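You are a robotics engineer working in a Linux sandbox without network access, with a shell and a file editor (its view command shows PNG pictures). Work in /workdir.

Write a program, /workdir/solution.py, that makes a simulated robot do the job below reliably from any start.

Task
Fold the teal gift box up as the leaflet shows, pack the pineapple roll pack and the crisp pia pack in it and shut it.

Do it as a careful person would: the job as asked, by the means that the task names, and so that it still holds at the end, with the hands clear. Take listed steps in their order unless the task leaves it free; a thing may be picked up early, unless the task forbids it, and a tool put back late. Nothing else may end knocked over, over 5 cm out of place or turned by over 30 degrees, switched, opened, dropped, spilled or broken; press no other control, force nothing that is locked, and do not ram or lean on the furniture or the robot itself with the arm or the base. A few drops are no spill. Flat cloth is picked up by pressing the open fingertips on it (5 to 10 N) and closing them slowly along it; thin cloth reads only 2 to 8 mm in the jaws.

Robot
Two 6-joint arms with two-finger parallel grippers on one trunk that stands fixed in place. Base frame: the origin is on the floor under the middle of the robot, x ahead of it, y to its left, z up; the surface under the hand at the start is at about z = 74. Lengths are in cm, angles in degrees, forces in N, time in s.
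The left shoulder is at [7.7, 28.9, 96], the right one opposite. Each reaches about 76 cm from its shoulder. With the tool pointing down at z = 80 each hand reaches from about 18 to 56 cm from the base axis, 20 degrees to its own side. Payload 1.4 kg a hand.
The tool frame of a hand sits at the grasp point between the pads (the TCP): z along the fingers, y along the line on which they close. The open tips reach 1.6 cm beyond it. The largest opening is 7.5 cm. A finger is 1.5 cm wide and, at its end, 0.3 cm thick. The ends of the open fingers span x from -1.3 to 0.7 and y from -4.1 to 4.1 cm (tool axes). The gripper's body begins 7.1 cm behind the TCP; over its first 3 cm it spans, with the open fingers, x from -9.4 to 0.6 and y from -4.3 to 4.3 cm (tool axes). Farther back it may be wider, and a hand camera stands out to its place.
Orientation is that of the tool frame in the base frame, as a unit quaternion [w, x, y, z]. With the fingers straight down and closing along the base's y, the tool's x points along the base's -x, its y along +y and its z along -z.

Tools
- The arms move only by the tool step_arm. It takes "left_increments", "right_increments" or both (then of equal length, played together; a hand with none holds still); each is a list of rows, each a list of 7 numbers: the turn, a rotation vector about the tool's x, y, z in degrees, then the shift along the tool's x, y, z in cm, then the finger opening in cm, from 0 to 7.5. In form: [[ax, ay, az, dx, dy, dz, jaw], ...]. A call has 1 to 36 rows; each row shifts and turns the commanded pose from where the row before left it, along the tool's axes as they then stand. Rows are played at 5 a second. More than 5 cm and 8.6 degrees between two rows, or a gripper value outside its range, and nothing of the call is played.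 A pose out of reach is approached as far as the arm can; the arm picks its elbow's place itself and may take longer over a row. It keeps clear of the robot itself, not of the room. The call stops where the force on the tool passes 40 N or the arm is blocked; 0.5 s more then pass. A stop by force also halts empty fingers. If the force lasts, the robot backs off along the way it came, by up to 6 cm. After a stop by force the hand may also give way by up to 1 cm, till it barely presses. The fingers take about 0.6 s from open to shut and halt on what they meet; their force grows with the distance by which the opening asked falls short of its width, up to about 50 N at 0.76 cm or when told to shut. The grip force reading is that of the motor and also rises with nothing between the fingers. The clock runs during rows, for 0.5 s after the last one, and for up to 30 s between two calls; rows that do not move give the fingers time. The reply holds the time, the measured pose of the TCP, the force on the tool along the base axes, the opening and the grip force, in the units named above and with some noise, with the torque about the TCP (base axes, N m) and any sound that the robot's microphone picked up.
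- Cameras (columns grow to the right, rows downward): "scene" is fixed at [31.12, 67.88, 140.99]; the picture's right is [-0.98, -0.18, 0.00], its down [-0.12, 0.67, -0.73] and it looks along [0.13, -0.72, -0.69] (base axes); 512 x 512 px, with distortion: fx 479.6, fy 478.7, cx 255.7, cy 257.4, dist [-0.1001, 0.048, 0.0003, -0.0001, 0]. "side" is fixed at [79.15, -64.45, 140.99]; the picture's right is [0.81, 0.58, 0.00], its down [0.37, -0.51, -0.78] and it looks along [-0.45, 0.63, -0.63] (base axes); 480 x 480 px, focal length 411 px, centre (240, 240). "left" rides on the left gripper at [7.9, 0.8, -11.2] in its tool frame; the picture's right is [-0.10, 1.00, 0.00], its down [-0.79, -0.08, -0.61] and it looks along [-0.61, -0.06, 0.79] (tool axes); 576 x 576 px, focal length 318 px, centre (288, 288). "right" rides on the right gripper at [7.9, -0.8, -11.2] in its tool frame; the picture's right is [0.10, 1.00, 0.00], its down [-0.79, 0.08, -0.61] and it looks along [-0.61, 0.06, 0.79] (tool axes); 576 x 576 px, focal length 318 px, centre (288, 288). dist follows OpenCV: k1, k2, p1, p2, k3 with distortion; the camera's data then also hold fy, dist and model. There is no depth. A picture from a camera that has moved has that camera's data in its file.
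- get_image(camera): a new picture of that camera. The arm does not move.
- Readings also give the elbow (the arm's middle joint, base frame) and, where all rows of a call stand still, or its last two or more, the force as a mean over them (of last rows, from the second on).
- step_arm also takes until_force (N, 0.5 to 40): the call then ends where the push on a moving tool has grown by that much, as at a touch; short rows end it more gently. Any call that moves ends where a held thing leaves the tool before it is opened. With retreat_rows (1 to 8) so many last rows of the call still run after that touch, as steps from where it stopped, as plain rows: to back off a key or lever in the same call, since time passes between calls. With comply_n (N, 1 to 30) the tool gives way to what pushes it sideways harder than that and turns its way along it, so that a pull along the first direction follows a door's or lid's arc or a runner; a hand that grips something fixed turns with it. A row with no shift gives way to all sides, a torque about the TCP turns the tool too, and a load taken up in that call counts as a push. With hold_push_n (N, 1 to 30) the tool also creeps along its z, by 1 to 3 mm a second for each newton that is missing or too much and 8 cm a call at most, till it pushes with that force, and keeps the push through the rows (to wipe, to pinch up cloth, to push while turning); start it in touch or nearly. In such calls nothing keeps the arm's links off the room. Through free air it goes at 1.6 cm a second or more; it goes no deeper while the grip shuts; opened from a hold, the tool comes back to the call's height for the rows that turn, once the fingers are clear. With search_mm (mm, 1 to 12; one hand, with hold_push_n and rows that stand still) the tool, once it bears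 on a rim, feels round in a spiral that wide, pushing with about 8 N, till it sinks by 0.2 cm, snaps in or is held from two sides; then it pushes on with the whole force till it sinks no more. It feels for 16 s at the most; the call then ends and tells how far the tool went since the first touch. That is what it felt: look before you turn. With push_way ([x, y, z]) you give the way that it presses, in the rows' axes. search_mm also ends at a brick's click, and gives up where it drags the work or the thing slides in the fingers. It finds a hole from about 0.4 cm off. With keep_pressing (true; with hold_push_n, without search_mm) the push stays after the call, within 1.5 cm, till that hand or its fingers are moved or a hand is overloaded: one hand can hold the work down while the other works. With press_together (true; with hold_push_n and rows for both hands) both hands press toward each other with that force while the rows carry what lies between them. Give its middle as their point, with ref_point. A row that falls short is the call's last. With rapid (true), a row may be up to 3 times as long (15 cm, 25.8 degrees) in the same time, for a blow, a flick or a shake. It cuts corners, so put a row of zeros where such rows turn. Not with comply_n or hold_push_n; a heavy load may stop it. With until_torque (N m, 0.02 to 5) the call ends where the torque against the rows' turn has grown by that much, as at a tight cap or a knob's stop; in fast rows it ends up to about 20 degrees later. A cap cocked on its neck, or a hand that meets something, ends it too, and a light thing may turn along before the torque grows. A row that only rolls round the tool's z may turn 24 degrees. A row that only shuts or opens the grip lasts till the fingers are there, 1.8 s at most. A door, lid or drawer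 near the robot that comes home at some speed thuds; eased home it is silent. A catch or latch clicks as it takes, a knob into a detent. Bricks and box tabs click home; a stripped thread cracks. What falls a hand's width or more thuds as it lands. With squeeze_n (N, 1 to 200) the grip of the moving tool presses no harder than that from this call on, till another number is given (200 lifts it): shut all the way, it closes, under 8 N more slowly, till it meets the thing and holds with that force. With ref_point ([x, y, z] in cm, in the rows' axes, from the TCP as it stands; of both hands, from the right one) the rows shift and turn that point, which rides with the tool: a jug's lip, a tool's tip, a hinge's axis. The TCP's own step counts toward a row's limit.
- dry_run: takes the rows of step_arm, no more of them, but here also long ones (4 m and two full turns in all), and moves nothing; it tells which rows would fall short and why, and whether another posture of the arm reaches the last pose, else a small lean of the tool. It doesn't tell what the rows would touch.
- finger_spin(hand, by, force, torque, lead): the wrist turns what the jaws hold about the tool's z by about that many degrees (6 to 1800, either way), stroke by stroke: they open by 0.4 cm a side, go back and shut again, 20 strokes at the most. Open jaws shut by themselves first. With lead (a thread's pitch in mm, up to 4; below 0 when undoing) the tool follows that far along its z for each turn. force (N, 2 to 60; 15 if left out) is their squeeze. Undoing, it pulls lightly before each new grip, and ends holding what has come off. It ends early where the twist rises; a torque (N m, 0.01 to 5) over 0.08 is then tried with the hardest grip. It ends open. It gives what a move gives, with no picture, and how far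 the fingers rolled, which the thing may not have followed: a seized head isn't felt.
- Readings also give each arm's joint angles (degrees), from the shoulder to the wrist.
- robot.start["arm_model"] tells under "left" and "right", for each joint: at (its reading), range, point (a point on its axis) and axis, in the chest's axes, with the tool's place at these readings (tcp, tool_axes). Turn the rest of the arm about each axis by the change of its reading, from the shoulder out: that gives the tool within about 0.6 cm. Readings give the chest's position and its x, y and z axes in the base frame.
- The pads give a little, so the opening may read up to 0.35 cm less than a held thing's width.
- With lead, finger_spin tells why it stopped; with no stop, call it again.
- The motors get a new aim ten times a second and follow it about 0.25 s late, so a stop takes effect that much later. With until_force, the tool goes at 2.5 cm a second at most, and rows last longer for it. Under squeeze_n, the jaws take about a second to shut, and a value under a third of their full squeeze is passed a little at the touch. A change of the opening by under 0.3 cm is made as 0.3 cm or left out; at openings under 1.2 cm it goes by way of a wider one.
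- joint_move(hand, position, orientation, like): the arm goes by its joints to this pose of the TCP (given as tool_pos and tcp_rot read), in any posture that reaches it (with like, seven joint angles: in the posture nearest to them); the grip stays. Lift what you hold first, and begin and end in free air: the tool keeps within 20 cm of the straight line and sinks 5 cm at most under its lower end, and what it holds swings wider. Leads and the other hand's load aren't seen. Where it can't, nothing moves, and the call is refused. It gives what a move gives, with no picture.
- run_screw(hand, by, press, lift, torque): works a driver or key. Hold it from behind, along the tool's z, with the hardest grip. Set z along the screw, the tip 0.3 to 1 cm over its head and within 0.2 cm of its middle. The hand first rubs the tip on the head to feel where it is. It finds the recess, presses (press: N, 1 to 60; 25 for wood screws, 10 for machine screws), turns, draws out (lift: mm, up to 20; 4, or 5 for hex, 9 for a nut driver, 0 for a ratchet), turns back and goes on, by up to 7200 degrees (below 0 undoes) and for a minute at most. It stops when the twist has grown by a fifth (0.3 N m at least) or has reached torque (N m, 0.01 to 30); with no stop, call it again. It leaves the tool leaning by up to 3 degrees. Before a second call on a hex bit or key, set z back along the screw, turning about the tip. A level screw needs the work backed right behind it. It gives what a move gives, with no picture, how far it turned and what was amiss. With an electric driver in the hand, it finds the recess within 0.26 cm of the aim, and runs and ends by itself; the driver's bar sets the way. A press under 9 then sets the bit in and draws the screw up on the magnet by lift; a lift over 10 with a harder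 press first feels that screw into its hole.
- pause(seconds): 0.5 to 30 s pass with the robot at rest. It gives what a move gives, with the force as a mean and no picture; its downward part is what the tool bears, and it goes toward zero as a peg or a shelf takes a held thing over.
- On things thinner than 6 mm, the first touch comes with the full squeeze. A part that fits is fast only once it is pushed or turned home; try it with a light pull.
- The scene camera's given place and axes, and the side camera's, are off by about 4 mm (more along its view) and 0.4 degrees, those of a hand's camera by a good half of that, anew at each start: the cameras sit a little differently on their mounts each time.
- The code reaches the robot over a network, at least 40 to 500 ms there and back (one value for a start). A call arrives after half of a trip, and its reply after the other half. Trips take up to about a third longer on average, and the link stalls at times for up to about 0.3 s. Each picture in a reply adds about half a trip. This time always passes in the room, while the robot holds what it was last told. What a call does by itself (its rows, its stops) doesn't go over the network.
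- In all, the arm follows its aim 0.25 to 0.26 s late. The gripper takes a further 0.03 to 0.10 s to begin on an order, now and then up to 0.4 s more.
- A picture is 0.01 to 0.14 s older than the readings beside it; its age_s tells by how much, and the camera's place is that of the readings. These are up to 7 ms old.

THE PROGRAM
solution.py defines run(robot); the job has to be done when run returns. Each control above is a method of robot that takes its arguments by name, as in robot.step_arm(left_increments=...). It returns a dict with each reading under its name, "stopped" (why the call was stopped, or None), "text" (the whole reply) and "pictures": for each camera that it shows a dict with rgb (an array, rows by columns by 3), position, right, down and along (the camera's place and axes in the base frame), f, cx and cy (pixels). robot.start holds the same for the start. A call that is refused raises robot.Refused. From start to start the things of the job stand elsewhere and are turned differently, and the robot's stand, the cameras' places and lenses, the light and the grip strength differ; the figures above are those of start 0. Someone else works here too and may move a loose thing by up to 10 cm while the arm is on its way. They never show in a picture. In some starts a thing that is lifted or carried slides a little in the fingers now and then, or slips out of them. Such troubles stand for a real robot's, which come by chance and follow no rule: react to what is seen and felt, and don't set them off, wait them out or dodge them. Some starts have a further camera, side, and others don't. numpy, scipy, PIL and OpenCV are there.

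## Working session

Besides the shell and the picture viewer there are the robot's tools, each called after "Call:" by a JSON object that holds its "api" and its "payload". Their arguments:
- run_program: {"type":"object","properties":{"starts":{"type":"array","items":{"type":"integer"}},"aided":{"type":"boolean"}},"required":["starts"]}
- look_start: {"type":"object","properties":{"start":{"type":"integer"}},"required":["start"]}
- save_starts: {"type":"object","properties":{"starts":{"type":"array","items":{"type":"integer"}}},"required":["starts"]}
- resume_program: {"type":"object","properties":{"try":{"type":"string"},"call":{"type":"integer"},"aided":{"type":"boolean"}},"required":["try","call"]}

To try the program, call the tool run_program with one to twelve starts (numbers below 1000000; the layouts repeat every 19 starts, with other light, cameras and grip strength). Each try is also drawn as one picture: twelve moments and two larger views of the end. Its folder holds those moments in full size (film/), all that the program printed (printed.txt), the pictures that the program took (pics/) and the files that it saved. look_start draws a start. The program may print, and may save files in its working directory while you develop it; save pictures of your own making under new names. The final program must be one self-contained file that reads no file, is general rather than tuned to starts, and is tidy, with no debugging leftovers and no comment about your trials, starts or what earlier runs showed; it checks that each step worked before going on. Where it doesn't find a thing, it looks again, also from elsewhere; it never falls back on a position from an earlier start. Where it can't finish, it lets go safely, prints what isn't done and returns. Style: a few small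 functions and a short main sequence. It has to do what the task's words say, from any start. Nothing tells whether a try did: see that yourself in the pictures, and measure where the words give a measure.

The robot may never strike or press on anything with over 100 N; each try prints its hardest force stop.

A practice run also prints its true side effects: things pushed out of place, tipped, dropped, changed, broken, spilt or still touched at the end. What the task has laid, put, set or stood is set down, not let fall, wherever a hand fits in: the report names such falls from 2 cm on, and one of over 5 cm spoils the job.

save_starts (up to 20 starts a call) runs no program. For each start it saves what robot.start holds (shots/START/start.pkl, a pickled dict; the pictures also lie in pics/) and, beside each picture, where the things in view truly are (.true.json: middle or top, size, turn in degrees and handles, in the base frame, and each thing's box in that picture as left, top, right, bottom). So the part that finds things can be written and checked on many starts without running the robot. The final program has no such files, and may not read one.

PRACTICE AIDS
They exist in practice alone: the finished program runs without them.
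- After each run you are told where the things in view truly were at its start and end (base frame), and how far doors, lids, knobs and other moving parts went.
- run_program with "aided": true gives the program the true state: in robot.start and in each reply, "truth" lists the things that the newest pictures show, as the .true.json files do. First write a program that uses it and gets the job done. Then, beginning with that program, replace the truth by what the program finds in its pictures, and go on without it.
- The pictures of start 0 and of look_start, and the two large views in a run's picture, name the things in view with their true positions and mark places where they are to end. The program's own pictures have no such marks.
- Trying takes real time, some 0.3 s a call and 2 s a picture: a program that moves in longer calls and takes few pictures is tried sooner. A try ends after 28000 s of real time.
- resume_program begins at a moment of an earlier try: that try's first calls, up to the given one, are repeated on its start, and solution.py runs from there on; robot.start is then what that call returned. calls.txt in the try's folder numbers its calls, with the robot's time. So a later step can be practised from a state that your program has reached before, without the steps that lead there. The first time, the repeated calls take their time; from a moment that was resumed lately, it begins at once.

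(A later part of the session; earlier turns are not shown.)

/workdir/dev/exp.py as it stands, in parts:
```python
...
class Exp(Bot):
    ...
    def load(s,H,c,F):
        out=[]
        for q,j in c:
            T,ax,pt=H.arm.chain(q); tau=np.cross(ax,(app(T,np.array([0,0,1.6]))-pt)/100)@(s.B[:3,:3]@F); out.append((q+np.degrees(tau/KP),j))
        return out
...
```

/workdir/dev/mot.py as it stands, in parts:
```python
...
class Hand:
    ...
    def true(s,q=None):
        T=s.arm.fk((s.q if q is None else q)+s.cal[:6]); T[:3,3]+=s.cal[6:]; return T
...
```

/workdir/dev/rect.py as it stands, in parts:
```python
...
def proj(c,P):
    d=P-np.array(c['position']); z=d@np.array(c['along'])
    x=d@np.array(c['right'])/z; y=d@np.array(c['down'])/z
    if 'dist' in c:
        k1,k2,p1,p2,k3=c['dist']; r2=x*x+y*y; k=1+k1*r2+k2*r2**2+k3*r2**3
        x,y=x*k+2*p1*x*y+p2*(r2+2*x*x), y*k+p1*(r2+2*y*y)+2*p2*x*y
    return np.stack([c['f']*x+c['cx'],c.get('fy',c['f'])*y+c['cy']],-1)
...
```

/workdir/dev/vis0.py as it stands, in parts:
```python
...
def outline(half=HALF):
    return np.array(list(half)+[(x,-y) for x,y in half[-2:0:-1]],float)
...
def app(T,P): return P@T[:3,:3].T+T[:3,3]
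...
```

```bash
cd /workdir/dev; cat base0.py kin0.py vis0.py mot.py exp.py show.py
```

```text
import numpy as np, cv2, pickle, os, time
from scipy.spatial.transform import Rotation as Rot

def qmat(q): return Rot.from_quat([q[1],q[2],q[3],q[0]]).as_matrix()
def pose(r,h):
    T=np.eye(4); T[:3,:3]=qmat(r[h+'_tcp_rot']); T[:3,3]=r[h+'_tool_pos']; return T
def rx(a): return Rot.from_euler('x',a,degrees=True).as_matrix()
def ry(a): return Rot.from_euler('y',a,degrees=True).as_matrix()
def rz(a): return Rot.from_euler('z',a,degrees=True).as_matrix()
DOWN=np.diag([-1.,1,-1])
def mk(R,p):
    T=np.eye(4); T[:3,:3]=R; T[:3,3]=p; return T
def rows(A,B,jaw,step=3.,turn=7.,n=None):
    rv=Rot.from_matrix(A[:3,:3].T@B[:3,:3]).as_rotvec(degrees=True); d=B[:3,3]-A[:3,3]
    n=n or max(1,int(np.ceil(max(np.linalg.norm(d)/step,np.linalg.norm(rv)/turn))))
    out=[]
    for i in range(n):
        R=A[:3,:3]@Rot.from_rotvec(rv*i/n,degrees=True).as_matrix()
        out.append([*map(float,rv/n),*map(float,R.T@d/n),jaw])
    return out
import numpy as np
from scipy.spatial.transform import Rotation as Rot
J=[0,1,3,4,5,6]
def rod(a,t):
    K=np.array([[0,-a[2],a[1]],[a[2],0,-a[0]],[-a[1],a[0],0]]); return np.eye(3)+np.sin(t)*K+(1-np.cos(t))*K@K
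class Arm:
    def __init__(s,start,h):
        m=start['arm_model'][h]; c=np.array(start['chest position'])
        s.at=np.array(m['at'])[J]; s.rng=np.array(m['range'])[J]; s.pt=np.array(m['point'])[J]+c
        s.ax=np.array(m['axis'])[J]; s.ax/=np.linalg.norm(s.ax,axis=1)[:,None]
        s.T0=np.eye(4); U,_,V=np.linalg.svd(np.array(m['tool_axes']).T); s.T0[:3,:3]=U@V; s.T0[:3,3]=np.array(m['tcp'])+c
    def chain(s,q):
        R=np.eye(3); p=np.zeros(3); A=[];P=[]
        for a,o,t in zip(s.ax,s.pt,np.radians(q-s.at)):
            A.append(R@a); P.append(R@o+p); r=rod(a,t); p=p+R@(o-r@o); R=R@r
        T=np.eye(4); T[:3,:3]=R; T[:3,3]=p
        return T@s.T0,np.array(A),np.array(P)
    def fk(s,q): return s.chain(q)[0]
    def ik(s,T,q=None):
        q=np.array(s.at if q is None else q,float)
        for i in range(40):
            F,A,P=s.chain(q); e=np.r_[T[:3,3]-F[:3,3],15*Rot.from_matrix(T[:3,:3]@F[:3,:3].T).as_rotvec()]
            if np.linalg.norm(e)<.01: break
            Jm=np.r_[np.cross(A,F[:3,3]-P).T,15*A.T]
            d=np.degrees(np.linalg.solve(Jm.T@Jm+.3*np.eye(6),Jm.T@e)); d*=min(1,25/np.abs(d).max())
            lo=s.rng[:,0].copy(); hi=s.rng[:,1].copy(); lo[2]=22
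            q=np.clip(q+d,lo,hi)
        return q,np.linalg.norm(e)
def joints(r,h): return np.array(r[h+'_joint angles'])[J]
import numpy as np, cv2
from scipy.spatial.transform import Rotation as Rot
from scipy.ndimage import map_coordinates
HALF=[(-10.85,0),(-10.95,.5),(-11.3,.9),(-11.85,1.0),(-11.85,8.0),(-11.65,8.05),(-11.55,10.7),(-10.0,13.4),(-6.2,13.4),(-6.15,13.4),
 (-5.85,13.5),(-5.85,14.35),(-5.4,14.4),(-5.25,20.9),(5.25,20.9),(5.4,14.4),(5.85,14.35),(5.85,13.5),(6.15,13.4),(6.2,13.4),(10.0,13.4),(11.55,10.7),(11.65,8.05),(11.95,7.3),
 (12.6,8.8),(13.5,10.0),(15.0,11.3),(16.8,12.35),(20.6,12.35),(22.7,7.25),(23.4,7.2),(23.45,6.7),(26.8,6.7),(27.9,6.4),(28.55,5.6),(28.8,4.7),(28.8,0)]
def outline(half=HALF):
    return np.array(list(half)+[(x,-y) for x,y in half[-2:0:-1]],float)
def samples(poly,step=.5,minlen=.9):
    P=[];N=[];I=[]
    for i,(a,b) in enumerate(zip(poly,np.roll(poly,-1,0))):
        L=np.linalg.norm(b-a)
        if L<minlen: continue
        t=(b-a)/L
        for s in np.linspace(.35,L-.35,max(1,int(L/step))) if L>1.2 else [L/2]:
            P.append(a+t*s);N.append([-t[1],t[0]]);I.append(i)
    return np.array(P),np.array(N),np.array(I)
def campose(c):
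    T=np.eye(4); U,_,V=np.linalg.svd(np.array([c['right'],c['down'],c['along']]).T); T[:3,:3]=U@V; T[:3,3]=c['position']; return T
def pix(c,Q):
    z=np.maximum(Q[...,2],1e-3); x=Q[...,0]/z; y=Q[...,1]/z
    if 'dist' in c:
        k1,k2,p1,p2,k3=c['dist']; r2=np.minimum(x*x+y*y,1); k=1+k1*r2+k2*r2**2+k3*r2**3
        x,y=x*k+2*p1*x*y+p2*(r2+2*x*x), y*k+p1*(r2+2*y*y)+2*p2*x*y
    return np.stack([c['f']*x+c['cx']-.5,c.get('fy',c['f'])*y+c['cy']-.5],-1)
def app(T,P): return P@T[:3,:3].T+T[:3,3]
def expm(v):
    T=np.eye(4); T[:3,:3]=Rot.from_rotvec(v[:3]).as_matrix(); T[:3,3]=v[3:]; return T
def feats(c):
    im=cv2.GaussianBlur(c['rgb'].astype(np.float32),(0,0),.6)
    s=im.sum(2)+15
    return (im[...,1]+im[...,2]-2*im[...,0])/s, s/3
def edges(c,F,uv,n,reach):
    ts=np.arange(-reach-3,reach+3.01,.5)
    q=uv[:,None]+n[:,None]*ts[None,:,None]
    teal=map_coordinates(F[0],[q[...,1],q[...,0]],order=1,cval=np.nan)
    br=map_coordinates(F[1],[q[...,1],q[...,0]],order=1,cval=np.nan)
    off=np.full(len(uv),np.nan)
    for i in range(len(uv)):
        t=teal[i]; ok=(t[:-12]>.2)&(t[12:]<-.04)&(br[i,12:]>br[i,:-12]*.9)
        if not ok.any(): continue
        g=np.where(ok,t[:-12]-t[12:]-0.002*np.abs(ts[6:-6]),-1); k=np.nanargmax(g)
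        seg=t[k:k+13]; mid=seg[0]*.45+seg[-1]*.55; j=np.argmax(seg<mid)
        off[i]=ts[k+j-1]+.5*(seg[j-1]-mid)/(seg[j-1]-seg[j])
    return off
def fit(c,T,P3,N3,sched=(40,25,15,8,4,3,3),sig=(.05,1.5)):
    """T: box->camera"""
    F=feats(c); T0=T.copy(); x=np.zeros(6)
    for reach in sched:
        T=T0@expm(x); uv=pix(c,app(T,P3)); t=pix(c,app(T,P3+.01*np.cross([0,0,1],N3)))-uv; n=np.c_[t[:,1],-t[:,0]]; n/=np.linalg.norm(n,axis=1)[:,None]
        n*=np.sign((n*(pix(c,app(T,P3+.01*N3))-uv)).sum(1))[:,None]
        off=edges(c,F,uv,n,reach); ok=np.isfinite(off); tgt=uv+n*np.nan_to_num(off)[:,None]
        if ok.sum()<10: return None,0,None,None
        for it in range(4):
            res=lambda x:((pix(c,app(T0@expm(x),P3))-tgt)*n).sum(1)[ok]
            r=res(x); J=np.array([(res(x+1e-5*e)-r)/1e-5 for e in np.eye(6)]).T
            w=1/(1+(r/(reach/4))**2)/(reach/4)**2; Pr=np.diag([1/sig[0]**2]*3+[1/sig[1]**2]*3)
            x=x-np.linalg.solve(J.T@(w[:,None]*J)+Pr,J.T@(w*r)+Pr@x)
    T=T0@expm(x); full=np.full(len(P3),np.nan); full[ok]=-res(x)
    sc=np.abs(((pix(c,app(T,P3+.01*N3))-pix(c,app(T,P3)))*n).sum(1))*100
    return T,ok.sum(),full,sc
import sys; sys.path.insert(0,'/workdir/dev')
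from base0 import *; from kin0 import *; from vis0 import *
np.set_printoptions(precision=2,suppress=True,linewidth=200)
CAL0={'left':[-0.95,-0.21,1.9,-7.2,-2.07,-0.49,-2.21,-0.16,0.4],'right':[-0.45,-0.13,0.87,1.48,-0.58,2.97,0.82,-0.31,-0.23]}
BIAS=np.array([0,-.15,-.17,0,0,0])
def interp(A,B,n):
    rv=Rot.from_matrix(A[:3,:3].T@B[:3,:3]).as_rotvec()
    return [mk(A[:3,:3]@Rot.from_rotvec(rv*i/n).as_matrix(),A[:3,3]+(B[:3,3]-A[:3,3])*i/n) for i in range(1,n+1)]
def dist(A,B): return np.linalg.norm(A[:3,3]-B[:3,3]),np.degrees(Rot.from_matrix(A[:3,:3].T@B[:3,:3]).magnitude())
class Hand:
    def __init__(s,st,h,model):
        s.h=h; s.arm=Arm(model,h); s.cal=np.array(CAL0[h]); s.cmd=pose(st,h); s.jaw=7.5
        s.fr=np.array([.42,.95,.88,.9,.7,.75]); s.read(st); s.qc=s.q.copy(); s.want=s.true(); s.ff=np.zeros(6); s.qd=s.q.copy()
    def read(s,r): s.q=s.arm.ik(pose(r,s.h),joints(r,s.h))[0]; s.r=r
    def true(s,q=None):
        T=s.arm.fk((s.q if q is None else q)+s.cal[:6]); T[:3,3]+=s.cal[6:]; return T
    def solve(s,T,q):
        T=T.copy(); T[:3,3]-=s.cal[6:]; q,e=s.arm.ik(T,q+s.cal[:6]); return q-s.cal[:6],e
class Bot:
    def __init__(s,robot,model=None):
        s.robot=robot; s.r=robot.start; model=model or robot.start
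        s.H={h:Hand(s.r,h,model) for h in ('left','right')}; s.L,s.R=s.H['left'],s.H['right']; s.log=[]; s.out=open('log.txt','a')
    def note(s,*a): print(*a,file=s.out,flush=True)
    def play(s,cmds,**kw):
        """cmds: {h:[(qc,jaw)...]}"""
        rowsd={}
        n=max(len(v) for v in cmds.values()); seq={h:[] for h in cmds}
        for i in range(n):
            tg={h:(s.H[h].arm.fk(v[min(i,len(v)-1)][0]),v[min(i,len(v)-1)][1]) for h,v in cmds.items()}
            k=max(int(max(d/4.8,a/8.3))+1 for d,a in (dist(s.H[h].cmd,tg[h][0]) for h in cmds))
            for h in cmds: seq[h]+=rows(s.H[h].cmd,tg[h][0],float(tg[h][1]),n=k); s.H[h].cmd=tg[h][0]
        for h,v in cmds.items(): s.H[h].qc=v[-1][0]; s.H[h].jaw=v[-1][1]
        N=len(next(iter(seq.values())))
        for i in range(0,N,36):
            s.r=s.robot.step_arm(**{h+'_increments':v[i:i+36] for h,v in seq.items()},**kw)
            for H in s.H.values(): H.read(s.r)
            if s.r['stopped'] or 'short' in s.r['text']:
                m=[l for l in s.r['text'].split('\n') if 'short' in l or 'stop' in l]; print('!!',s.r['stopped'],m); s.note('!!',s.r['stopped'],m)
                for h in cmds: H=s.H[h]; H.cmd=pose(s.r,h); H.qc=H.q.copy()
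                return False
            snd=[l for l in s.r['text'].split('\n') if 'sound' in l or 'click' in l or 'heard' in l]
            if snd: print(snd); s.note(snd)
        for h in cmds:
            H=s.H[h]; s.log.append((h,H.qc.copy(),H.q.copy(),np.r_[s.r[h+'_contact_force'],s.r[h+'_wrist_torque']]))
        return True
    def plan(s,H,path,jaw,step,turn,force=None):
        out=[]; q=H.qd.copy(); A=H.want; j0=H.jaw
        for B in path:
            j=jaw
            if isinstance(B,tuple): B,j=B
            j=j0 if j is None else j
            d,a=dist(A,B); n=int(max(d/step,a/turn))+1
            for i,T in enumerate(interp(A,B,n)):
                q2,e=H.solve(T,q)
                if e>.3: print('unreachable',H.h,T[:3,3],e,q2)
                H.ff=np.clip(H.ff+(q2-q)*10,-H.fr,H.fr); q=q2
                out.append((q+H.ff+BIAS,j))
            A=B; j0=j
        H.want=A; H.qd=q
        return out+out[-1:]
    def go(s,left=None,right=None,jaw=None,step=2.5,turn=6,fix=0,**kw):
        c={h:s.plan(s.H[h],p if isinstance(p,list) else [p],jaw,step,turn) for h,p in (('left',left),('right',right)) if p is not None}
        ok=s.play(c,**kw)
        for i in range(fix):
            c2={}
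            for h in c:
                H=s.H[h]; e=H.qd-H.q; d,a=dist(H.true(),H.want); s.note(' fix',h,e,round(d,2),round(a,1))
                if d>.12 or a>1.2:
                    m=np.abs(e)>np.array([.08,.1,.1,.2,.2,.3]); lag=H.qc-H.q-BIAS
                    H.ff=np.where(m,np.sign(e)*np.where(np.sign(e)==np.sign(H.ff),np.clip(np.abs(lag)-.3*np.abs(e),H.fr*.9,H.fr*1.5),H.fr*.9),H.ff)
                    c2[h]=[(H.qd+H.ff+BIAS,H.jaw)]
            if not c2: break
            s.play(c2)
        for h in c:
            H=s.H[h]; s.note(h,'want',H.want[:3,3],'err',H.true()[:3,3]-H.want[:3,3],'%.1f'%dist(H.true(),H.want)[1],'F',s.r[h+'_contact_force'],'w',s.r[h+'_width'],'t',s.r['clock'])
        return ok
    def look(s,cam):
        r=s.robot.get_image(camera=cam); s.truth=r.get('truth'); return r['pictures'][cam]
import sys; sys.path.insert(0,'/workdir/dev')
from mot import *
import glob,copy
KP=np.array([80,80,80,10,10,10.])
SHORT={'front wall':'F','back wall':'B','left front ear':'LFe','right front ear':'RFe','left back ear':'LBe','right back ear':'RBe','left outer wall':'LO','left wall top':'LT','left inner wall':'LI','right outer wall':'RO','right wall top':'RT','right inner wall':'RI','lid':'lid','left lid wing':'LW','right lid wing':'RW','tuck flap':'tk'}
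def ori(az,pitch=25,lean=0,roll=0): return rz(az)@rx(lean)@ry(-pitch)@DOWN@rz(roll)
class Exp(Bot):
    def __init__(s,robot,start=0,parent=None):
        super().__init__(robot,pickle.load(open(f'/workdir/shots/{start}/start.pkl','rb')))
        s.states={}; s.B=None; s.npic=0; s.ang={}
        if parent:
            s.states=pickle.load(open(glob.glob(f'/workdir/runs/{parent}*/state.pkl')[0],'rb'))
            k=min(s.states,key=lambda k:abs(k-s.r['clock'])); print('resume',k,s.r['clock'])
            for h,d in s.states[k].items(): s.H[h].__dict__.update(copy.deepcopy(d))
            s.states={a:v for a,v in s.states.items() if a<=k}
        s.truth=s.r.get('truth'); s.upd()
    def play(s,c,**kw):
        ok=super().play(c,**kw)
        s.states[s.r['clock']]={h:copy.deepcopy({k:v for k,v in H.__dict__.items() if k in('cmd','qc','want','ff','jaw','qd','cal','fr')}) for h,H in s.H.items()}
        pickle.dump(s.states,open('state.pkl','wb')); s.truth=s.r.get('truth'); return ok
    def upd(s):
        for t in s.truth or []:
            if t['name']=='teal gift box': s.B=mk(rz(t['yaw']+90),[*t['centre'][:2],74]); s.box=t
    def state(s,tag='',pr=False):
        a={}; bx=None
        for t in s.truth or []:
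            n=t['name'][14:]
            if n in SHORT: a[SHORT[n]]=t['now']
            if t['name']=='teal gift box': bx=(t['centre'],t['yaw']+90,t['tilt'])
        s.ang=a
        line=f"{s.r['clock']} {tag} {bx} "+' '.join(f'{k}={a[k]:.0f}' for k in SHORT.values() if k in a and abs(a[k])>.6)
        s.note('#',line)
        if pr: print(line)
    def snap(s,*cams):
        for c in cams or ('scene','side'):
            p=s.look(c); s.npic+=1; cv2.imwrite(f'snap{s.npic:02d}_{c}.png',p['rgb'][...,::-1]); pickle.dump((p,s.B,{h:(H.true(),pose(s.r,h),H.jaw) for h,H in s.H.items()}),open(f'snap{s.npic:02d}_{c}.pkl','wb'))
    def tip(s,p,R,off=0):
        return s.B@mk(R,np.array(p,float)-R@[0,off,1.6])
    def where(s,h,off=0): return app(np.linalg.inv(s.B)@s.H[h].true(),np.array([0,off,1.6]))
    def push(s,h,F,path=None,step=1.5,turn=4,jaw=None):
        H=s.H[h]; c=s.plan(H,path or [H.want],jaw,step,turn); return s.play({h:s.load(H,c,F)})
    def load(s,H,c,F):
        out=[]
        for q,j in c:
            T,ax,pt=H.arm.chain(q); tau=np.cross(ax,(app(T,np.array([0,0,1.6]))-pt)/100)@(s.B[:3,:3]@F); out.append((q+np.degrees(tau/KP),j))
        return out
def pry(b,h,E,d,az,L,pitch=20,top=35,sq=4,sq2=8,turn=5,F=16,l0=1.7,gap=.7,snap=False):
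    H=b.H[h]; d=np.array([*d,0.]); s=np.sign((rz(az)@[0,1,0])@d); A=np.array([*E,0.])+d*(gap-7.5)
    def T(z,lift,w=7.5):
        R=ori(az,pitch,s*lift); return b.B@mk(R,A+[0,0,z]-R@[.6,-s*w/2,1.6])
    def push(path,jaw,step=.5,turn=2,**k): b.play({h:b.load(H,b.plan(H,path,jaw,step,turn),[0,0,-F])},**k)
    b.go(**{h:[T(6,-l0),T(1.5,-l0)]},jaw=7.5,squeeze_n=200); b.go(**{h:[T(.3,-l0)]},step=.5); push([T(.1,-l0)],7.5)
    dz=b.where(h,-s*3.75)[2]-b.where(h,s*3.75)[2]
    push([T(.1,1.5,7.5-gap)],0,turn=.5,squeeze_n=sq); w=b.r[h+'_width']
    push([T(.1,top,7.3-gap)],0,turn=turn,squeeze_n=sq2)
    print(h,E,'dz %.2f'%dz,'w',w,b.r[h+'_width'],b.r[h+'_gripper_force'],end=' '); b.state('',1)
    if snap: b.snap('side')
    b.go(**{h:[T(.3,top,7.3-gap)]},jaw=7.5,squeeze_n=200); b.go(**{h:[T(2,top),T(8,top/2)]}); b.state('  out',1)
class Flap:
    """hinge through o, flat outward direction d"""
    def __init__(s,b,h,o,d,L,az,pitch=20,w=3.):
        s.b,s.h,s.L,s.az,s.pitch,s.w=b,h,L,az,pitch,w; s.o=np.array([*o,0.]); s.d=np.array([*d,0.]); s.s=np.sign((rz(az)@[0,1,0])@s.d); s.z0=0
    def T(s,p,lean):
        R=ori(s.az,s.pitch,-s.s*lean); return s.b.B@mk(R,p+[0,0,s.z0]-R@[.6,s.s*(s.w/2+.15),1.6])
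    def flat(s,r,z,lean): return s.T(s.o+s.d*r+[0,0,z],lean)
    def arc(s,a,r,lean):
        a=np.radians(a); return s.T(s.o+s.d*(r*np.cos(a)+.15*np.sin(a))+[0,0,.15+r*np.sin(a)-.15*np.cos(a)],lean)
    def at(s):
        p=app(np.linalg.inv(s.b.B)@s.b.H[s.h].true(),np.array([.6,s.s*(s.w/2+.15),1.6]))-s.o; return np.array([p@s.d,p[2]-s.z0])
    def go(s,path,**k): return s.b.go(**{s.h:path},jaw=s.w,**k)
    def stick(s,top=45,lean=15,over=2.2):
        b=s.b; L=s.L
        s.go([s.flat(L+.8,4,lean),s.flat(L+.8,.8,lean)]); s.go([s.flat(L+.8,-.65,lean)],step=.4); s.z0+=s.at()[1]; print('z0 %.2f'%s.z0,end=' ')
        s.go([s.flat(L-over,-.55,lean),s.flat(L-over,.7,lean)],step=.4); print(s.at(),b.r[s.h+'_contact_force'],end=' ')
        s.go([s.arc(a,L-over+.2,lean) for a in np.linspace(20,top+12,5)],step=.5); print(s.at(),end=' '); b.state('stick',1)
        s.go([s.arc(top,L+1.2,lean)])
def hold(b,h,p,R,F=20,jaw=7.5):
    T=lambda z:b.B@mk(R,np.array([*p,z])-R@[.6,0,1.6])
    b.go(**{h:[T(6),T(1.2)]},jaw=jaw); b.go(**{h:[T(.3)]},step=.5); b.push(h,[0,0,-F],[T(.1)])
def pry2(b,h,E,d,az,name,pitch=15,tops=(6,10,14,18,22,26,30,35),sq=4,sq2=5,turn=4,F=25,l0=1.5,gap=.7):
    H=b.H[h]; d=np.array([*d,0.]); s=np.sign((rz(az)@[0,1,0])@d); A=np.array([*E,0.])+d*(gap-7.5)
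    def T(z,lift,w=7.5):
        R=ori(az,pitch,s*lift); return b.B@mk(R,A+[0,0,z]-R@[.6,-s*w/2,1.3])
    def push(path,jaw,step=.5,turn=2,**k): b.play({h:b.load(H,b.plan(H,path,jaw,step,turn),[0,0,-F])},**k)
    def tips():
        w=b.r[h+'_width']; P=app(np.linalg.inv(b.B)@H.true(),np.array([[.6,-s*w/2,1.3],[.6,s*w/2,1.3]]))-[*E,0]; return 'A %.2f/%.2f B %.2f/%.2f w %.2f'%(P[0]@d,P[0,2],P[1]@d,P[1,2],w)
    b.go(**{h:[T(6,-l0),T(1.5,-l0)]},jaw=7.5,squeeze_n=200); b.go(**{h:[T(.5,-l0)]},step=.5); push([T(.3,-l0)],7.5); print(h,name,tips(),b.r[h+'_contact_force'])
    push([T(.3,1.5,7.5-gap)],0,turn=.5,squeeze_n=sq); print('  ',tips())
    for top in tops:
        push([T(.3,top,7.4-gap)],0,turn=turn,squeeze_n=sq2); b.state(); print('  ',top,tips(),b.r[h+'_gripper_force'],[b.ang.get(n) for n in name.split()])
        if b.r[h+'_width']<5: break
    b.go(**{h:[T(.5,top,7.3-gap)]},jaw=7.5,squeeze_n=200); b.go(**{h:[T(2,top),T(8,top/2)]}); b.state('  out',1)
import sys,glob,cv2,pickle,numpy as np
sys.path.insert(0,'/workdir/dev')
from vis0 import *
# usage: show.py RUN [idx...]  -> /tmp/a.png
run=glob.glob(f'/workdir/runs/{int(sys.argv[1]):03d}_*')[0]; fs=sorted(glob.glob(run+'/snap*.pkl')); idx=[int(a) for a in sys.argv[2:]]
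ims=[];S=460
for f in fs:
    n=int(f.split('snap')[1][:2])
    if idx and n not in idx: continue
    p,B,H=pickle.load(open(f,'rb'))[:3]; im=p['rgb'][...,::-1]
    if 'scene' in f or 'side' in f:
        Q=app(np.linalg.inv(campose(p))@B,np.array([2,0,7.])); c=pix(p,Q); r=21*p['f']/Q[2]; k=S/(2*r)
        im=cv2.warpAffine(im,np.array([[k,0,S/2-k*c[0]],[0,k,S/2-k*c[1]]]),(S,S),flags=cv2.INTER_CUBIC)
    else: im=cv2.resize(cv2.rotate(im[:460,58:518].copy(),cv2.ROTATE_180),(S,S))
    im=(255*(im/255)**.7).astype(np.uint8); cv2.putText(im,f.split('snap')[1][:-4],(5,18),0,.55,(0,255,255),2); ims.append(im)
w=min(4,len(ims)); ims+=[0*ims[0]]*(-len(ims)%w)
cv2.imwrite('/tmp/a.png',np.vstack([np.hstack(ims[i:i+w]) for i in range(0,len(ims),w)]))
```

View /workdir/start0/pics/000_scene.png

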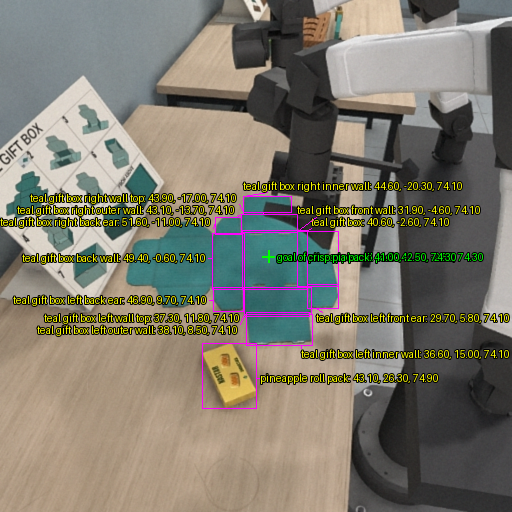

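View /workdir/start0/pics/000_side.png

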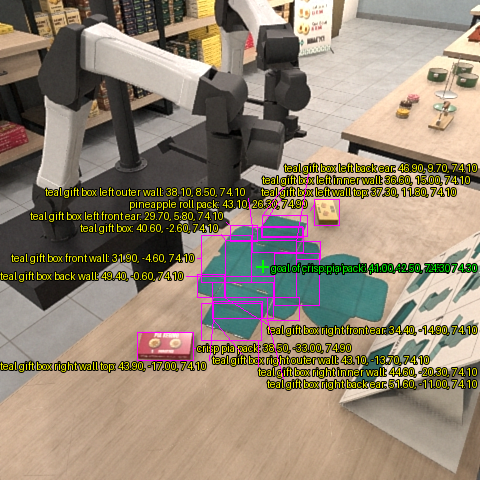

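```bash
cd /workdir; cat shots/0/pics/*scene*.true.json | python3 -c "
import json,sys
d=json.load(sys.stdin)
for t in d: print(json.dumps(t))
" | cut -c1-700; cat dev/t2.py dev/t4.py dev/rect.py
```

```text
"time_s"
"things"
import sys,json,pickle; sys.path.insert(0,'/workdir/dev')
from vis0 import *; from base0 import *; from kin0 import *
np.set_printoptions(precision=2,suppress=True,linewidth=200)
poly=outline(); P,N,I=samples(poly); P3=np.c_[P,0*P[:,0]+.15]; N3=np.c_[N,0*P[:,0]]
b,st,log=pickle.load(open(sys.argv[1],'rb')); B=mk(rz(b['yaw']+90),[*b['centre'][:2],74]); out=[]
for h,Tc,r,c in log:
    C=campose(c); T,n,res,sc=fit(c,np.linalg.inv(C)@B,P3,N3)
    if T is None or n<70 or np.sqrt(np.nanmean(res**2))>1.3: continue
    M=pose(r,h); X=np.linalg.inv(M)@C; Tt=B@np.linalg.inv(T)@np.linalg.inv(X)
    out.append((h,Tc,r,Tt,X,n))
pickle.dump((st,out),open(sys.argv[2],'wb')); print(len(out))
import sys,json,pickle; sys.path.insert(0,'/workdir/dev')
from vis0 import *; from base0 import *; from kin0 import *
from scipy.optimize import least_squares
np.set_printoptions(precision=2,suppress=True,linewidth=200)
st,out=pickle.load(open(sys.argv[1],'rb'))
for h in ('left','right'):
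    A=Arm(st,h); D=[o for o in out if o[0]==h]
    Xm=np.mean([o[4] for o in D],0); U,_,V=np.linalg.svd(Xm[:3,:3]); Xm[:3,:3]=U@V
    rec=[]
    for _,Tc,r,Tt,X,n in D:
        M=pose(r,h)@X@np.linalg.inv(Xm); Tt=Tt@X@np.linalg.inv(Xm); q,_=A.ik(M,joints(r,h)); qc,_=A.ik(Tc,q)
        F,ax,pt=A.chain(q); W=np.r_[r[h+'_contact_force'],r[h+'_wrist_torque']]
        tau=np.cross(ax,(F[:3,3]-pt)/100)@W[:3]+ax@W[3:]
        g=np.zeros(6); ms=[(2,(pt[1]+pt[2])/2,1.5),(3,(pt[2]+pt[3])/2,1.),(4,pt[3],.45),(5,pt[4],.4),(6,(pt[5]*.7+F[:3,3]*.3),.8)]
        for k,c,m in ms:
            for j in range(k): g[j]+=np.cross((c-pt[j])/100,[0,0,-9.8*m])@ax[j]
        rec.append((q,Tt,tau,g,qc-q))
    if h=='right':
        t=np.array([r[2] for r in rec]); d=np.radians([r[4] for r in rec]); print('kp',-(t*d).sum(0)/(d*d).sum(0),'res deg',np.degrees((d-t*((t*d).sum(0)/(t*t).sum(0))).std(0)))
    def model(x,q,tau,g):
        Tb=expm(np.r_[np.radians(x[6:9]),x[9:12]]); c=mk(np.eye(3),A.pt[0])
        return c@Tb@np.linalg.inv(c)@A.fk(q+x[:6]+x[18:24]*g+x[24:30]*np.tanh(tau/np.array([.4,.8,.8,.1,.1,.1])))@expm(np.r_[np.radians(x[12:15]),x[15:18]])
    for name,idx in [('dq',range(6)),('dq+g',[*range(6),19,20,21,22]),('dq+tool t',[*range(6),15,16,17]),('dq+base t',[*range(6),9,10,11]),('dq+base',range(12)),('dq+tool',[*range(6),*range(12,18)]),('all',range(18)),('all+g',[*range(18),19,20,21,22]),('all+g+b',range(30))]:
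        idx=list(idx)
        def res(y):
            x=np.zeros(30); x[idx]=y; o=[]
            for q,Tt,tau,g,_ in rec:
                T=model(x,q,tau,g); o+=[*(T[:3,3]-Tt[:3,3]),*(.25*Rot.from_matrix(T[:3,:3]@Tt[:3,:3].T).as_rotvec(degrees=True))]
            return np.r_[o,y*.03]
        s=least_squares(res,np.zeros(len(idx))); e=s.fun[:-len(idx)].reshape(-1,6)
        print(h,name,e.std(0)*[1,1,1,4,4,4],s.x)
import json,pickle,numpy as np,cv2,sys
sys.path.insert(0,'/workdir/dev')
def proj(c,P):
    d=P-np.array(c['position']); z=d@np.array(c['along'])
    x=d@np.array(c['right'])/z; y=d@np.array(c['down'])/z
    if 'dist' in c:
        k1,k2,p1,p2,k3=c['dist']; r2=x*x+y*y; k=1+k1*r2+k2*r2**2+k3*r2**3
        x,y=x*k+2*p1*x*y+p2*(r2+2*x*x), y*k+p1*(r2+2*y*y)+2*p2*x*y
    return np.stack([c['f']*x+c['cx'],c.get('fy',c['f'])*y+c['cy']],-1)
def rect(c,cen,yaw,z=74.3,s=20,X=(-15,34),Y=(-24,24)):
    xs=np.arange(X[1],X[0],-1/s); ys=np.arange(Y[1],Y[0],-1/s)
    gx,gy=np.meshgrid(xs,ys,indexing='ij'); a=np.radians(yaw)
    P=np.stack([cen[0]+gx*np.cos(a)-gy*np.sin(a),cen[1]+gx*np.sin(a)+gy*np.cos(a),0*gx+z],-1)
    uv=proj(c,P).astype(np.float32)
    return cv2.remap(c['rgb'],uv[...,0]-.5,uv[...,1]-.5,cv2.INTER_CUBIC)
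if __name__=='__main__':
    ims=[]
    for s,cam in [(7,'scene'),(3,'scene')]:
        d=pickle.load(open(f'shots/{s}/start.pkl','rb'))
        b=json.load(open(f'shots/{s}/pics/000_scene.true.json'))['things'][0]
        im=rect(d['pictures'][cam],b['centre'],b['yaw']+90)[...,::-1].copy()
        for x in range(-15,35,5): cv2.line(im,(0,(34-x)*20),(15,(34-x)*20),(0,0,255)); cv2.putText(im,str(x),(17,(34-x)*20+4),0,.4,(0,0,255))
        for y in range(-20,25,5): cv2.line(im,((24-y)*20,0),((24-y)*20,15),(0,0,255)); cv2.putText(im,str(y),((24-y)*20-5,28),0,.4,(0,0,255))
        ims.append(im)
    cv2.imwrite('/tmp/a.png',np.hstack(ims))
```

```bash
cd /workdir; cat shots/0/pics/*side*.true.json | python3 -c "
import json,sys
d=json.load(sys.stdin)
for t in d['things']: print(json.dumps(t))
" | cut -c1-520; ls runs/023_start0; cat runs/023_start0/printed.txt | tail -30 | cut -c1-600
```

```text
{"name": "teal gift box", "centre": [40.6, -2.6, 74.1], "size": [16.6, 11.8, 0.3], "yaw": -77.0, "tilt": 0, "foot_top_z": [74.0, 74.3], "box": [225, 240, 296, 297]}
{"name": "pineapple roll pack", "centre": [43.1, 26.3, 74.9], "size": [10.0, 5.2, 1.8], "yaw": -55.0, "tilt": 0, "foot_top_z": [74.0, 75.8], "box": [314, 199, 339, 225]}
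{"name": "teal gift box inside", "top": [41.0, -2.5, 74.3], "size": [12.2, 9.1], "yaw": -77.0}
{"name": "crisp pia pack", "centre": [38.5, -33.0, 74.9], "size": [10.0, 5.2, 1.8], "yaw": 35.0, "tilt": 0, "foot_top_z": [74.0, 75.8], "box": [137, 332, 193, 360]}
{"name": "teal gift box right front ear", "centre": [34.4, -14.9, 74.1], "handles": [[35.2, -16.9, 74.1]], "moves": "turns", "axis": [-0.98, -0.22, 0.0], "pivot": [33.6, -12.4, 74.1], "now": -0.0, "shut_open": [90.0, 0.0], "box": [197, 274, 224, 297]}
{"name": "teal gift box left front ear", "centre": [29.7, 5.8, 74.1], "handles": [[29.6, 7.9, 74.1]], "moves": "turns", "axis": [0.98, 0.22, 0.0], "pivot": [30.0, 3.2, 74.1], "now": -0.0, "shut_open": [90.0, 0.0], "box": [230, 225, 257, 241]}
{"name": "teal gift box left wall top", "centre": [37.3, 11.8, 74.1], "moves": "turns", "axis": [0.98, 0.22, 0.0], "pivot": [37.4, 11.4, 74.1], "now": 0.0, "shut_open": [90.0, 0.0], "box": [261, 226, 302, 237]}
{"name": "teal gift box right outer wall", "centre": [43.1, -13.7, 74.1], "moves": "turns", "axis": [-0.98, -0.22, 0.0], "pivot": [42.5, -10.7, 74.1], "now": -0.0, "shut_open": [90.0, 0.0], "box": [212, 282, 273, 318]}
{"name": "teal gift box left outer wall", "centre": [38.1, 8.5, 74.1], "moves": "turns", "axis": [0.98, 0.22, 0.0], "pivot": [38.8, 5.5, 74.1], "now": -0.0, "shut_open": [90.0, 0.0], "box": [252, 227, 303, 252]}
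{"name": "teal gift box left inner wall", "centre": [36.6, 15.0, 74.1], "handles": [[36.1, 17.2, 74.1]], "moves": "turns", "axis": [0.98, 0.22, 0.0], "pivot": [37.3, 12.1, 74.1], "now": 0.0, "shut_open": [90.0, 0.0], "box": [262, 215, 307, 236]}
{"name": "teal gift box right wall top", "centre": [43.9, -17.0, 74.1], "moves": "turns", "axis": [-0.98, -0.22, 0.0], "pivot": [43.8, -16.7, 74.1], "now": 0.0, "shut_open": [90.0, 0.0], "box": [213, 301, 262, 318]}
{"name": "teal gift box right inner wall", "centre": [44.6, -20.3, 74.1], "handles": [[45.1, -22.5, 74.1]], "moves": "turns", "axis": [-0.98, -0.22, 0.0], "pivot": [44.0, -17.4, 74.1], "now": 0.0, "shut_open": [90.0, 0.0], "box": [201, 303, 261, 340]}
{"name": "teal gift box front wall", "centre": [31.9, -4.6, 74.1], "moves": "turns", "axis": [-0.22, 0.98, 0.0], "pivot": [34.9, -3.9, 74.1], "now": 0.0, "shut_open": [90.0, 0.0], "box": [201, 235, 251, 282]}
{"name": "teal gift box right back ear", "centre": [51.6, -11.0, 74.1], "handles": [[51.7, -13.1, 74.1]], "moves": "turns", "axis": [-0.98, -0.22, 0.0], "pivot": [51.2, -8.4, 74.1], "now": 0.0, "shut_open": [90.0, 0.0], "box": [267, 297, 299, 320]}
{"name": "teal gift box left back ear", "centre": [46.9, 9.7, 74.1], "handles": [[46.0, 11.6, 74.1]], "moves": "turns", "axis": [0.98, 0.22, 0.0], "pivot": [47.6, 7.2, 74.1], "now": 0.0, "shut_open": [90.0, 0.0], "box": [296, 241, 320, 259]}
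{"name": "teal gift box back wall", "centre": [49.4, -0.6, 74.1], "moves": "turns", "axis": [0.22, -0.98, 0.0], "pivot": [46.4, -1.3, 74.1], "now": -0.0, "shut_open": [90.0, 0.0], "box": [274, 253, 319, 305]}
calls.txt
film
film.png
log.pkl
log.txt
pics
printed.txt
solution.py
state.pkl
left F A -6.47/0.04 B 1.01/-0.14 w 7.48 [-0.2, 2.8, 27.4]
   A -6.68/0.11 B 0.23/0.12 w 6.91
   6 A -6.72/0.11 B 0.15/0.66 w 6.89 6.4 [7.3]
   10 A -6.79/0.10 B -0.00/1.11 w 6.86 5.6 [11.9]
   14 A -6.86/0.10 B -0.18/1.54 w 6.83 4.4 [16.4]
   18 A -6.90/0.10 B -0.36/1.94 w 6.80 3.1 [20.5]
   22 A -6.64/0.11 B -0.59/2.35 w 6.45 11.0 [25.1]
   26 A -6.24/0.11 B -0.77/2.62 w 6.02 10.0 [28.2]
   30 A -5.92/0.18 B -0.92/2.97 w 5.72 4.2 [31.2]
   35 A -5.76/0.26 B -1.05/3.51 w 5.72 4.1 [36.7]
22.6   out ([41.4, -2.4, 74.2], 12.0, 0) F=11
right RT RI A -6.87/-0.40 B 0.61/-0.62 w 7.48 [0.8, -0.6, 23.5]
   A -6.80/-0.23 B 0.14/-0.37 w 6.94
   10 A -7.00/-0.24 B -0.15/0.66 w 6.91 6.4 [5.6, 5.6]
   20 A -7.13/-0.22 B -0.55/1.72 w 6.86 3.2 [10.7, 10.9]
   30 A -7.06/-0.19 B -1.15/2.73 w 6.59 8.7 [13.2, 19.5]
   40 A -6.86/-0.19 B -1.89/3.52 w 6.21 6.3 [10.1, 33.5]
43.4   out ([41.4, -2.2, 74.2], 12.0, 0) F=11 RT=1 RI=11
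right RBe A -6.68/-0.53 B 0.80/-0.76 w 7.48 [-1.3, 0.9, 25.4]
   A -6.85/-0.40 B 0.04/-0.58 w 6.89
   10 A -6.74/-0.30 B -0.26/0.46 w 6.53 10.9 [10.9]
   20 A -6.38/-0.25 B -0.72/1.46 w 5.91 9.5 [22.1]
   30 A -6.28/-0.28 B -1.25/2.22 w 5.62 4.9 [32.0]
unreachable right [51.28 -8.54 77.53] 1.9703839954722175 [ 38.17  85.16  21.13  77.69 132.78  18.29]
   40 A -4.98/-0.88 B -0.90/2.48 w 5.29 6.5 [43.1]
unreachable right [51.27 -8.51 77.7 ] 2.294232919328772 [ 38.2   85.24  21.13  78.22 132.78  18.33]
unreachable right [51.34 -8.84 79.49] 1.4863784078405193 [ 37.87  82.6   21.13  79.18 132.79  17.9 ]
60.4   out ([40.7, -1.8, 74.2], 11.0, 0) F=11 RBe=17 RT=1 RI=11
```

```bash
cd /workdir; cat > /tmp/l.py <<'E'
import sys,json,pickle,glob; sys.path.insert(0,'/workdir/dev')
from vis0 import *; from base0 import *; from rect import proj
ims=[]
for s in range(19):
    d=pickle.load(open(f'shots/{s}/start.pkl','rb')); T={}
    for f in glob.glob(f'shots/{s}/pics/*.true.json'):
        for t in json.load(open(f))['things']: T[t['name']]=t
    b=T['teal gift box']; B=mk(rz(b['yaw']+90),[*b['centre'][:2],74]); P=app(B,np.c_[outline(),0*outline()[:,0]])
    print(s,b['centre'],b['yaw']+90,'ext %.0f %.0f'%(P[:,0].min(),P[:,0].max()),[(T[n]['centre'][:2],T[n]['yaw']) if n in T else None for n in('pineapple roll pack','crisp pia pack')],list(d['pictures']),np.round(d['pictures']['scene']['position']))
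    c=d['pictures']['scene']; k=3; xs=np.arange(85,5,-1/k); ys=np.arange(50,-50,-1/k); gx,gy=np.meshgrid(xs,ys,indexing='ij')
    uv=proj(c,np.stack([gx,gy,0*gx+74],-1)).astype(np.float32); im=cv2.remap(c['rgb'],uv[...,0],uv[...,1],1)[...,::-1].copy()
    for x in (20,30,40,50,60,70): cv2.line(im,(0,(85-x)*k),(300,(85-x)*k),(0,0,255) if x in(20,60) else (0,200,200),1)
    cv2.putText(im,str(s),(3,15),0,.6,(255,0,0),2); ims.append(im)
ims.append(0*im)
cv2.imwrite('/tmp/a.png',np.vstack([np.hstack(ims[i:i+5]) for i in range(0,20,5)]))
E
python3 /tmp/l.py
```

```text
0 [40.6, -2.6, 74.1] 13.0 ext 27 70 [([43.1, 26.3], -55.0), ([38.5, -33.0], 35.0)] ['scene', 'right', 'left', 'side'] [ 31.  68. 141.]
1 [39.1, 0.4, 74.1] -28.0 ext 24 67 [([50.3, 37.1], -175.0), ([29.6, -30.7], 137.0)] ['scene', 'right', 'left', 'side'] [ 60.  87. 145.]
2 [33.9, 9.9, 74.1] -10.0 ext 21 63 [([54.3, 34.4], 66.0), ([30.1, -18.4], -28.0)] ['scene', 'right', 'left', 'side'] [ 44.  89. 143.]
3 [37.6, -14.7, 74.1] 12.0 ext 24 67 [([49.4, 26.7], -61.0), ([59.5, -35.0], -114.0)] ['scene', 'right', 'left', 'side'] [ 56.  60. 162.]
4 [29.0, -3.9, 74.1] -36.0 ext 12 55 [([30.8, 30.5], -60.0), ([27.9, -35.3], -145.0)] ['scene', 'right', 'left', 'side'] [  2.  63. 146.]
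5 [31.3, 11.2, 74.1] 18.0 ext 17 60 [([36.8, 38.0], 74.0), ([31.4, -27.5], -92.0)] ['scene', 'right', 'left', 'side'] [  9. -67. 135.]
6 [41.7, -7.7, 74.1] 7.0 ext 29 71 [([47.8, 19.1], 153.0), ([57.2, -32.4], -55.0)] ['scene', 'right', 'left', 'side'] [ 33.  53. 144.]
7 [48.2, 6.4, 74.1] -68.0 ext 27 70 [([41.9, 35.2], -12.0), ([41.4, -30.2], 67.0)] ['scene', 'right', 'left', 'side'] [ 32. -59. 156.]
8 [27.5, -6.9, 74.1] 22.0 ext 13 56 [([29.7, 28.3], -104.0), ([49.8, -31.3], -146.0)] ['scene', 'right', 'left', 'side'] [ 22. -78. 138.]
9 [33.3, 14.0, 74.1] -15.0 ext 19 62 [([38.6, 42.9], -148.0), ([37.7, -31.3], 93.0)] ['scene', 'right', 'left', 'side'] [ 19. -52. 165.]
10 [32.6, 8.4, 74.1] -6.0 ext 20 62 [([23.6, 42.4], 67.0), ([40.2, -23.1], -176.0)] ['scene', 'right', 'left', 'side'] [ 18.  87. 140.]
11 [33.3, 8.8, 74.1] 6.0 ext 21 62 [([29.5, 43.4], 21.0), ([33.8, -28.7], -17.0)] ['scene', 'right', 'left', 'side'] [ 14.  73. 154.]
12 [32.6, -0.6, 74.1] -54.0 ext 13 55 [([53.4, 28.9], -47.0), ([29.5, -30.9], -66.0)] ['scene', 'right', 'left', 'side'] [  9. -64. 148.]
13 [39.0, 6.1, 74.1] 6.0 ext 26 68 [([51.3, 38.8], 54.0), ([45.7, -29.1], -45.0)] ['scene', 'right', 'left', 'side'] [  3.  97. 163.]
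14 [43.9, 5.6, 74.1] -18.0 ext 30 73 [([61.5, 30.3], -22.0), ([43.2, -22.9], 22.0)] ['scene', 'right', 'left', 'side'] [ -27. -148.  216.]
15 [29.5, -0.8, 74.1] -32.0 ext 14 57 [([26.5, 34.2], 0.0), ([37.0, -29.8], -163.0)] ['scene', 'right', 'left', 'side'] [ 16.  62. 156.]
16 [29.3, 4.9, 74.1] -9.0 ext 16 58 [([49.7, 23.1], 147.0), ([43.3, -23.2], 15.0)] ['scene', 'right', 'left', 'side'] [  4.  65. 141.]
17 [28.4, 9.1, 74.1] -21.0 ext 14 57 [([35.7, 41.0], -96.0), ([52.5, -18.5], -82.0)] ['scene', 'right', 'left', 'side'] [ 64.  70. 145.]
18 [28.0, 8.9, 74.1] 22.0 ext 13 57 [([30.9, 32.3], 137.0), ([21.3, -30.7], 106.0)] ['scene', 'right', 'left', 'side'] [ 23.  74. 135.]
```

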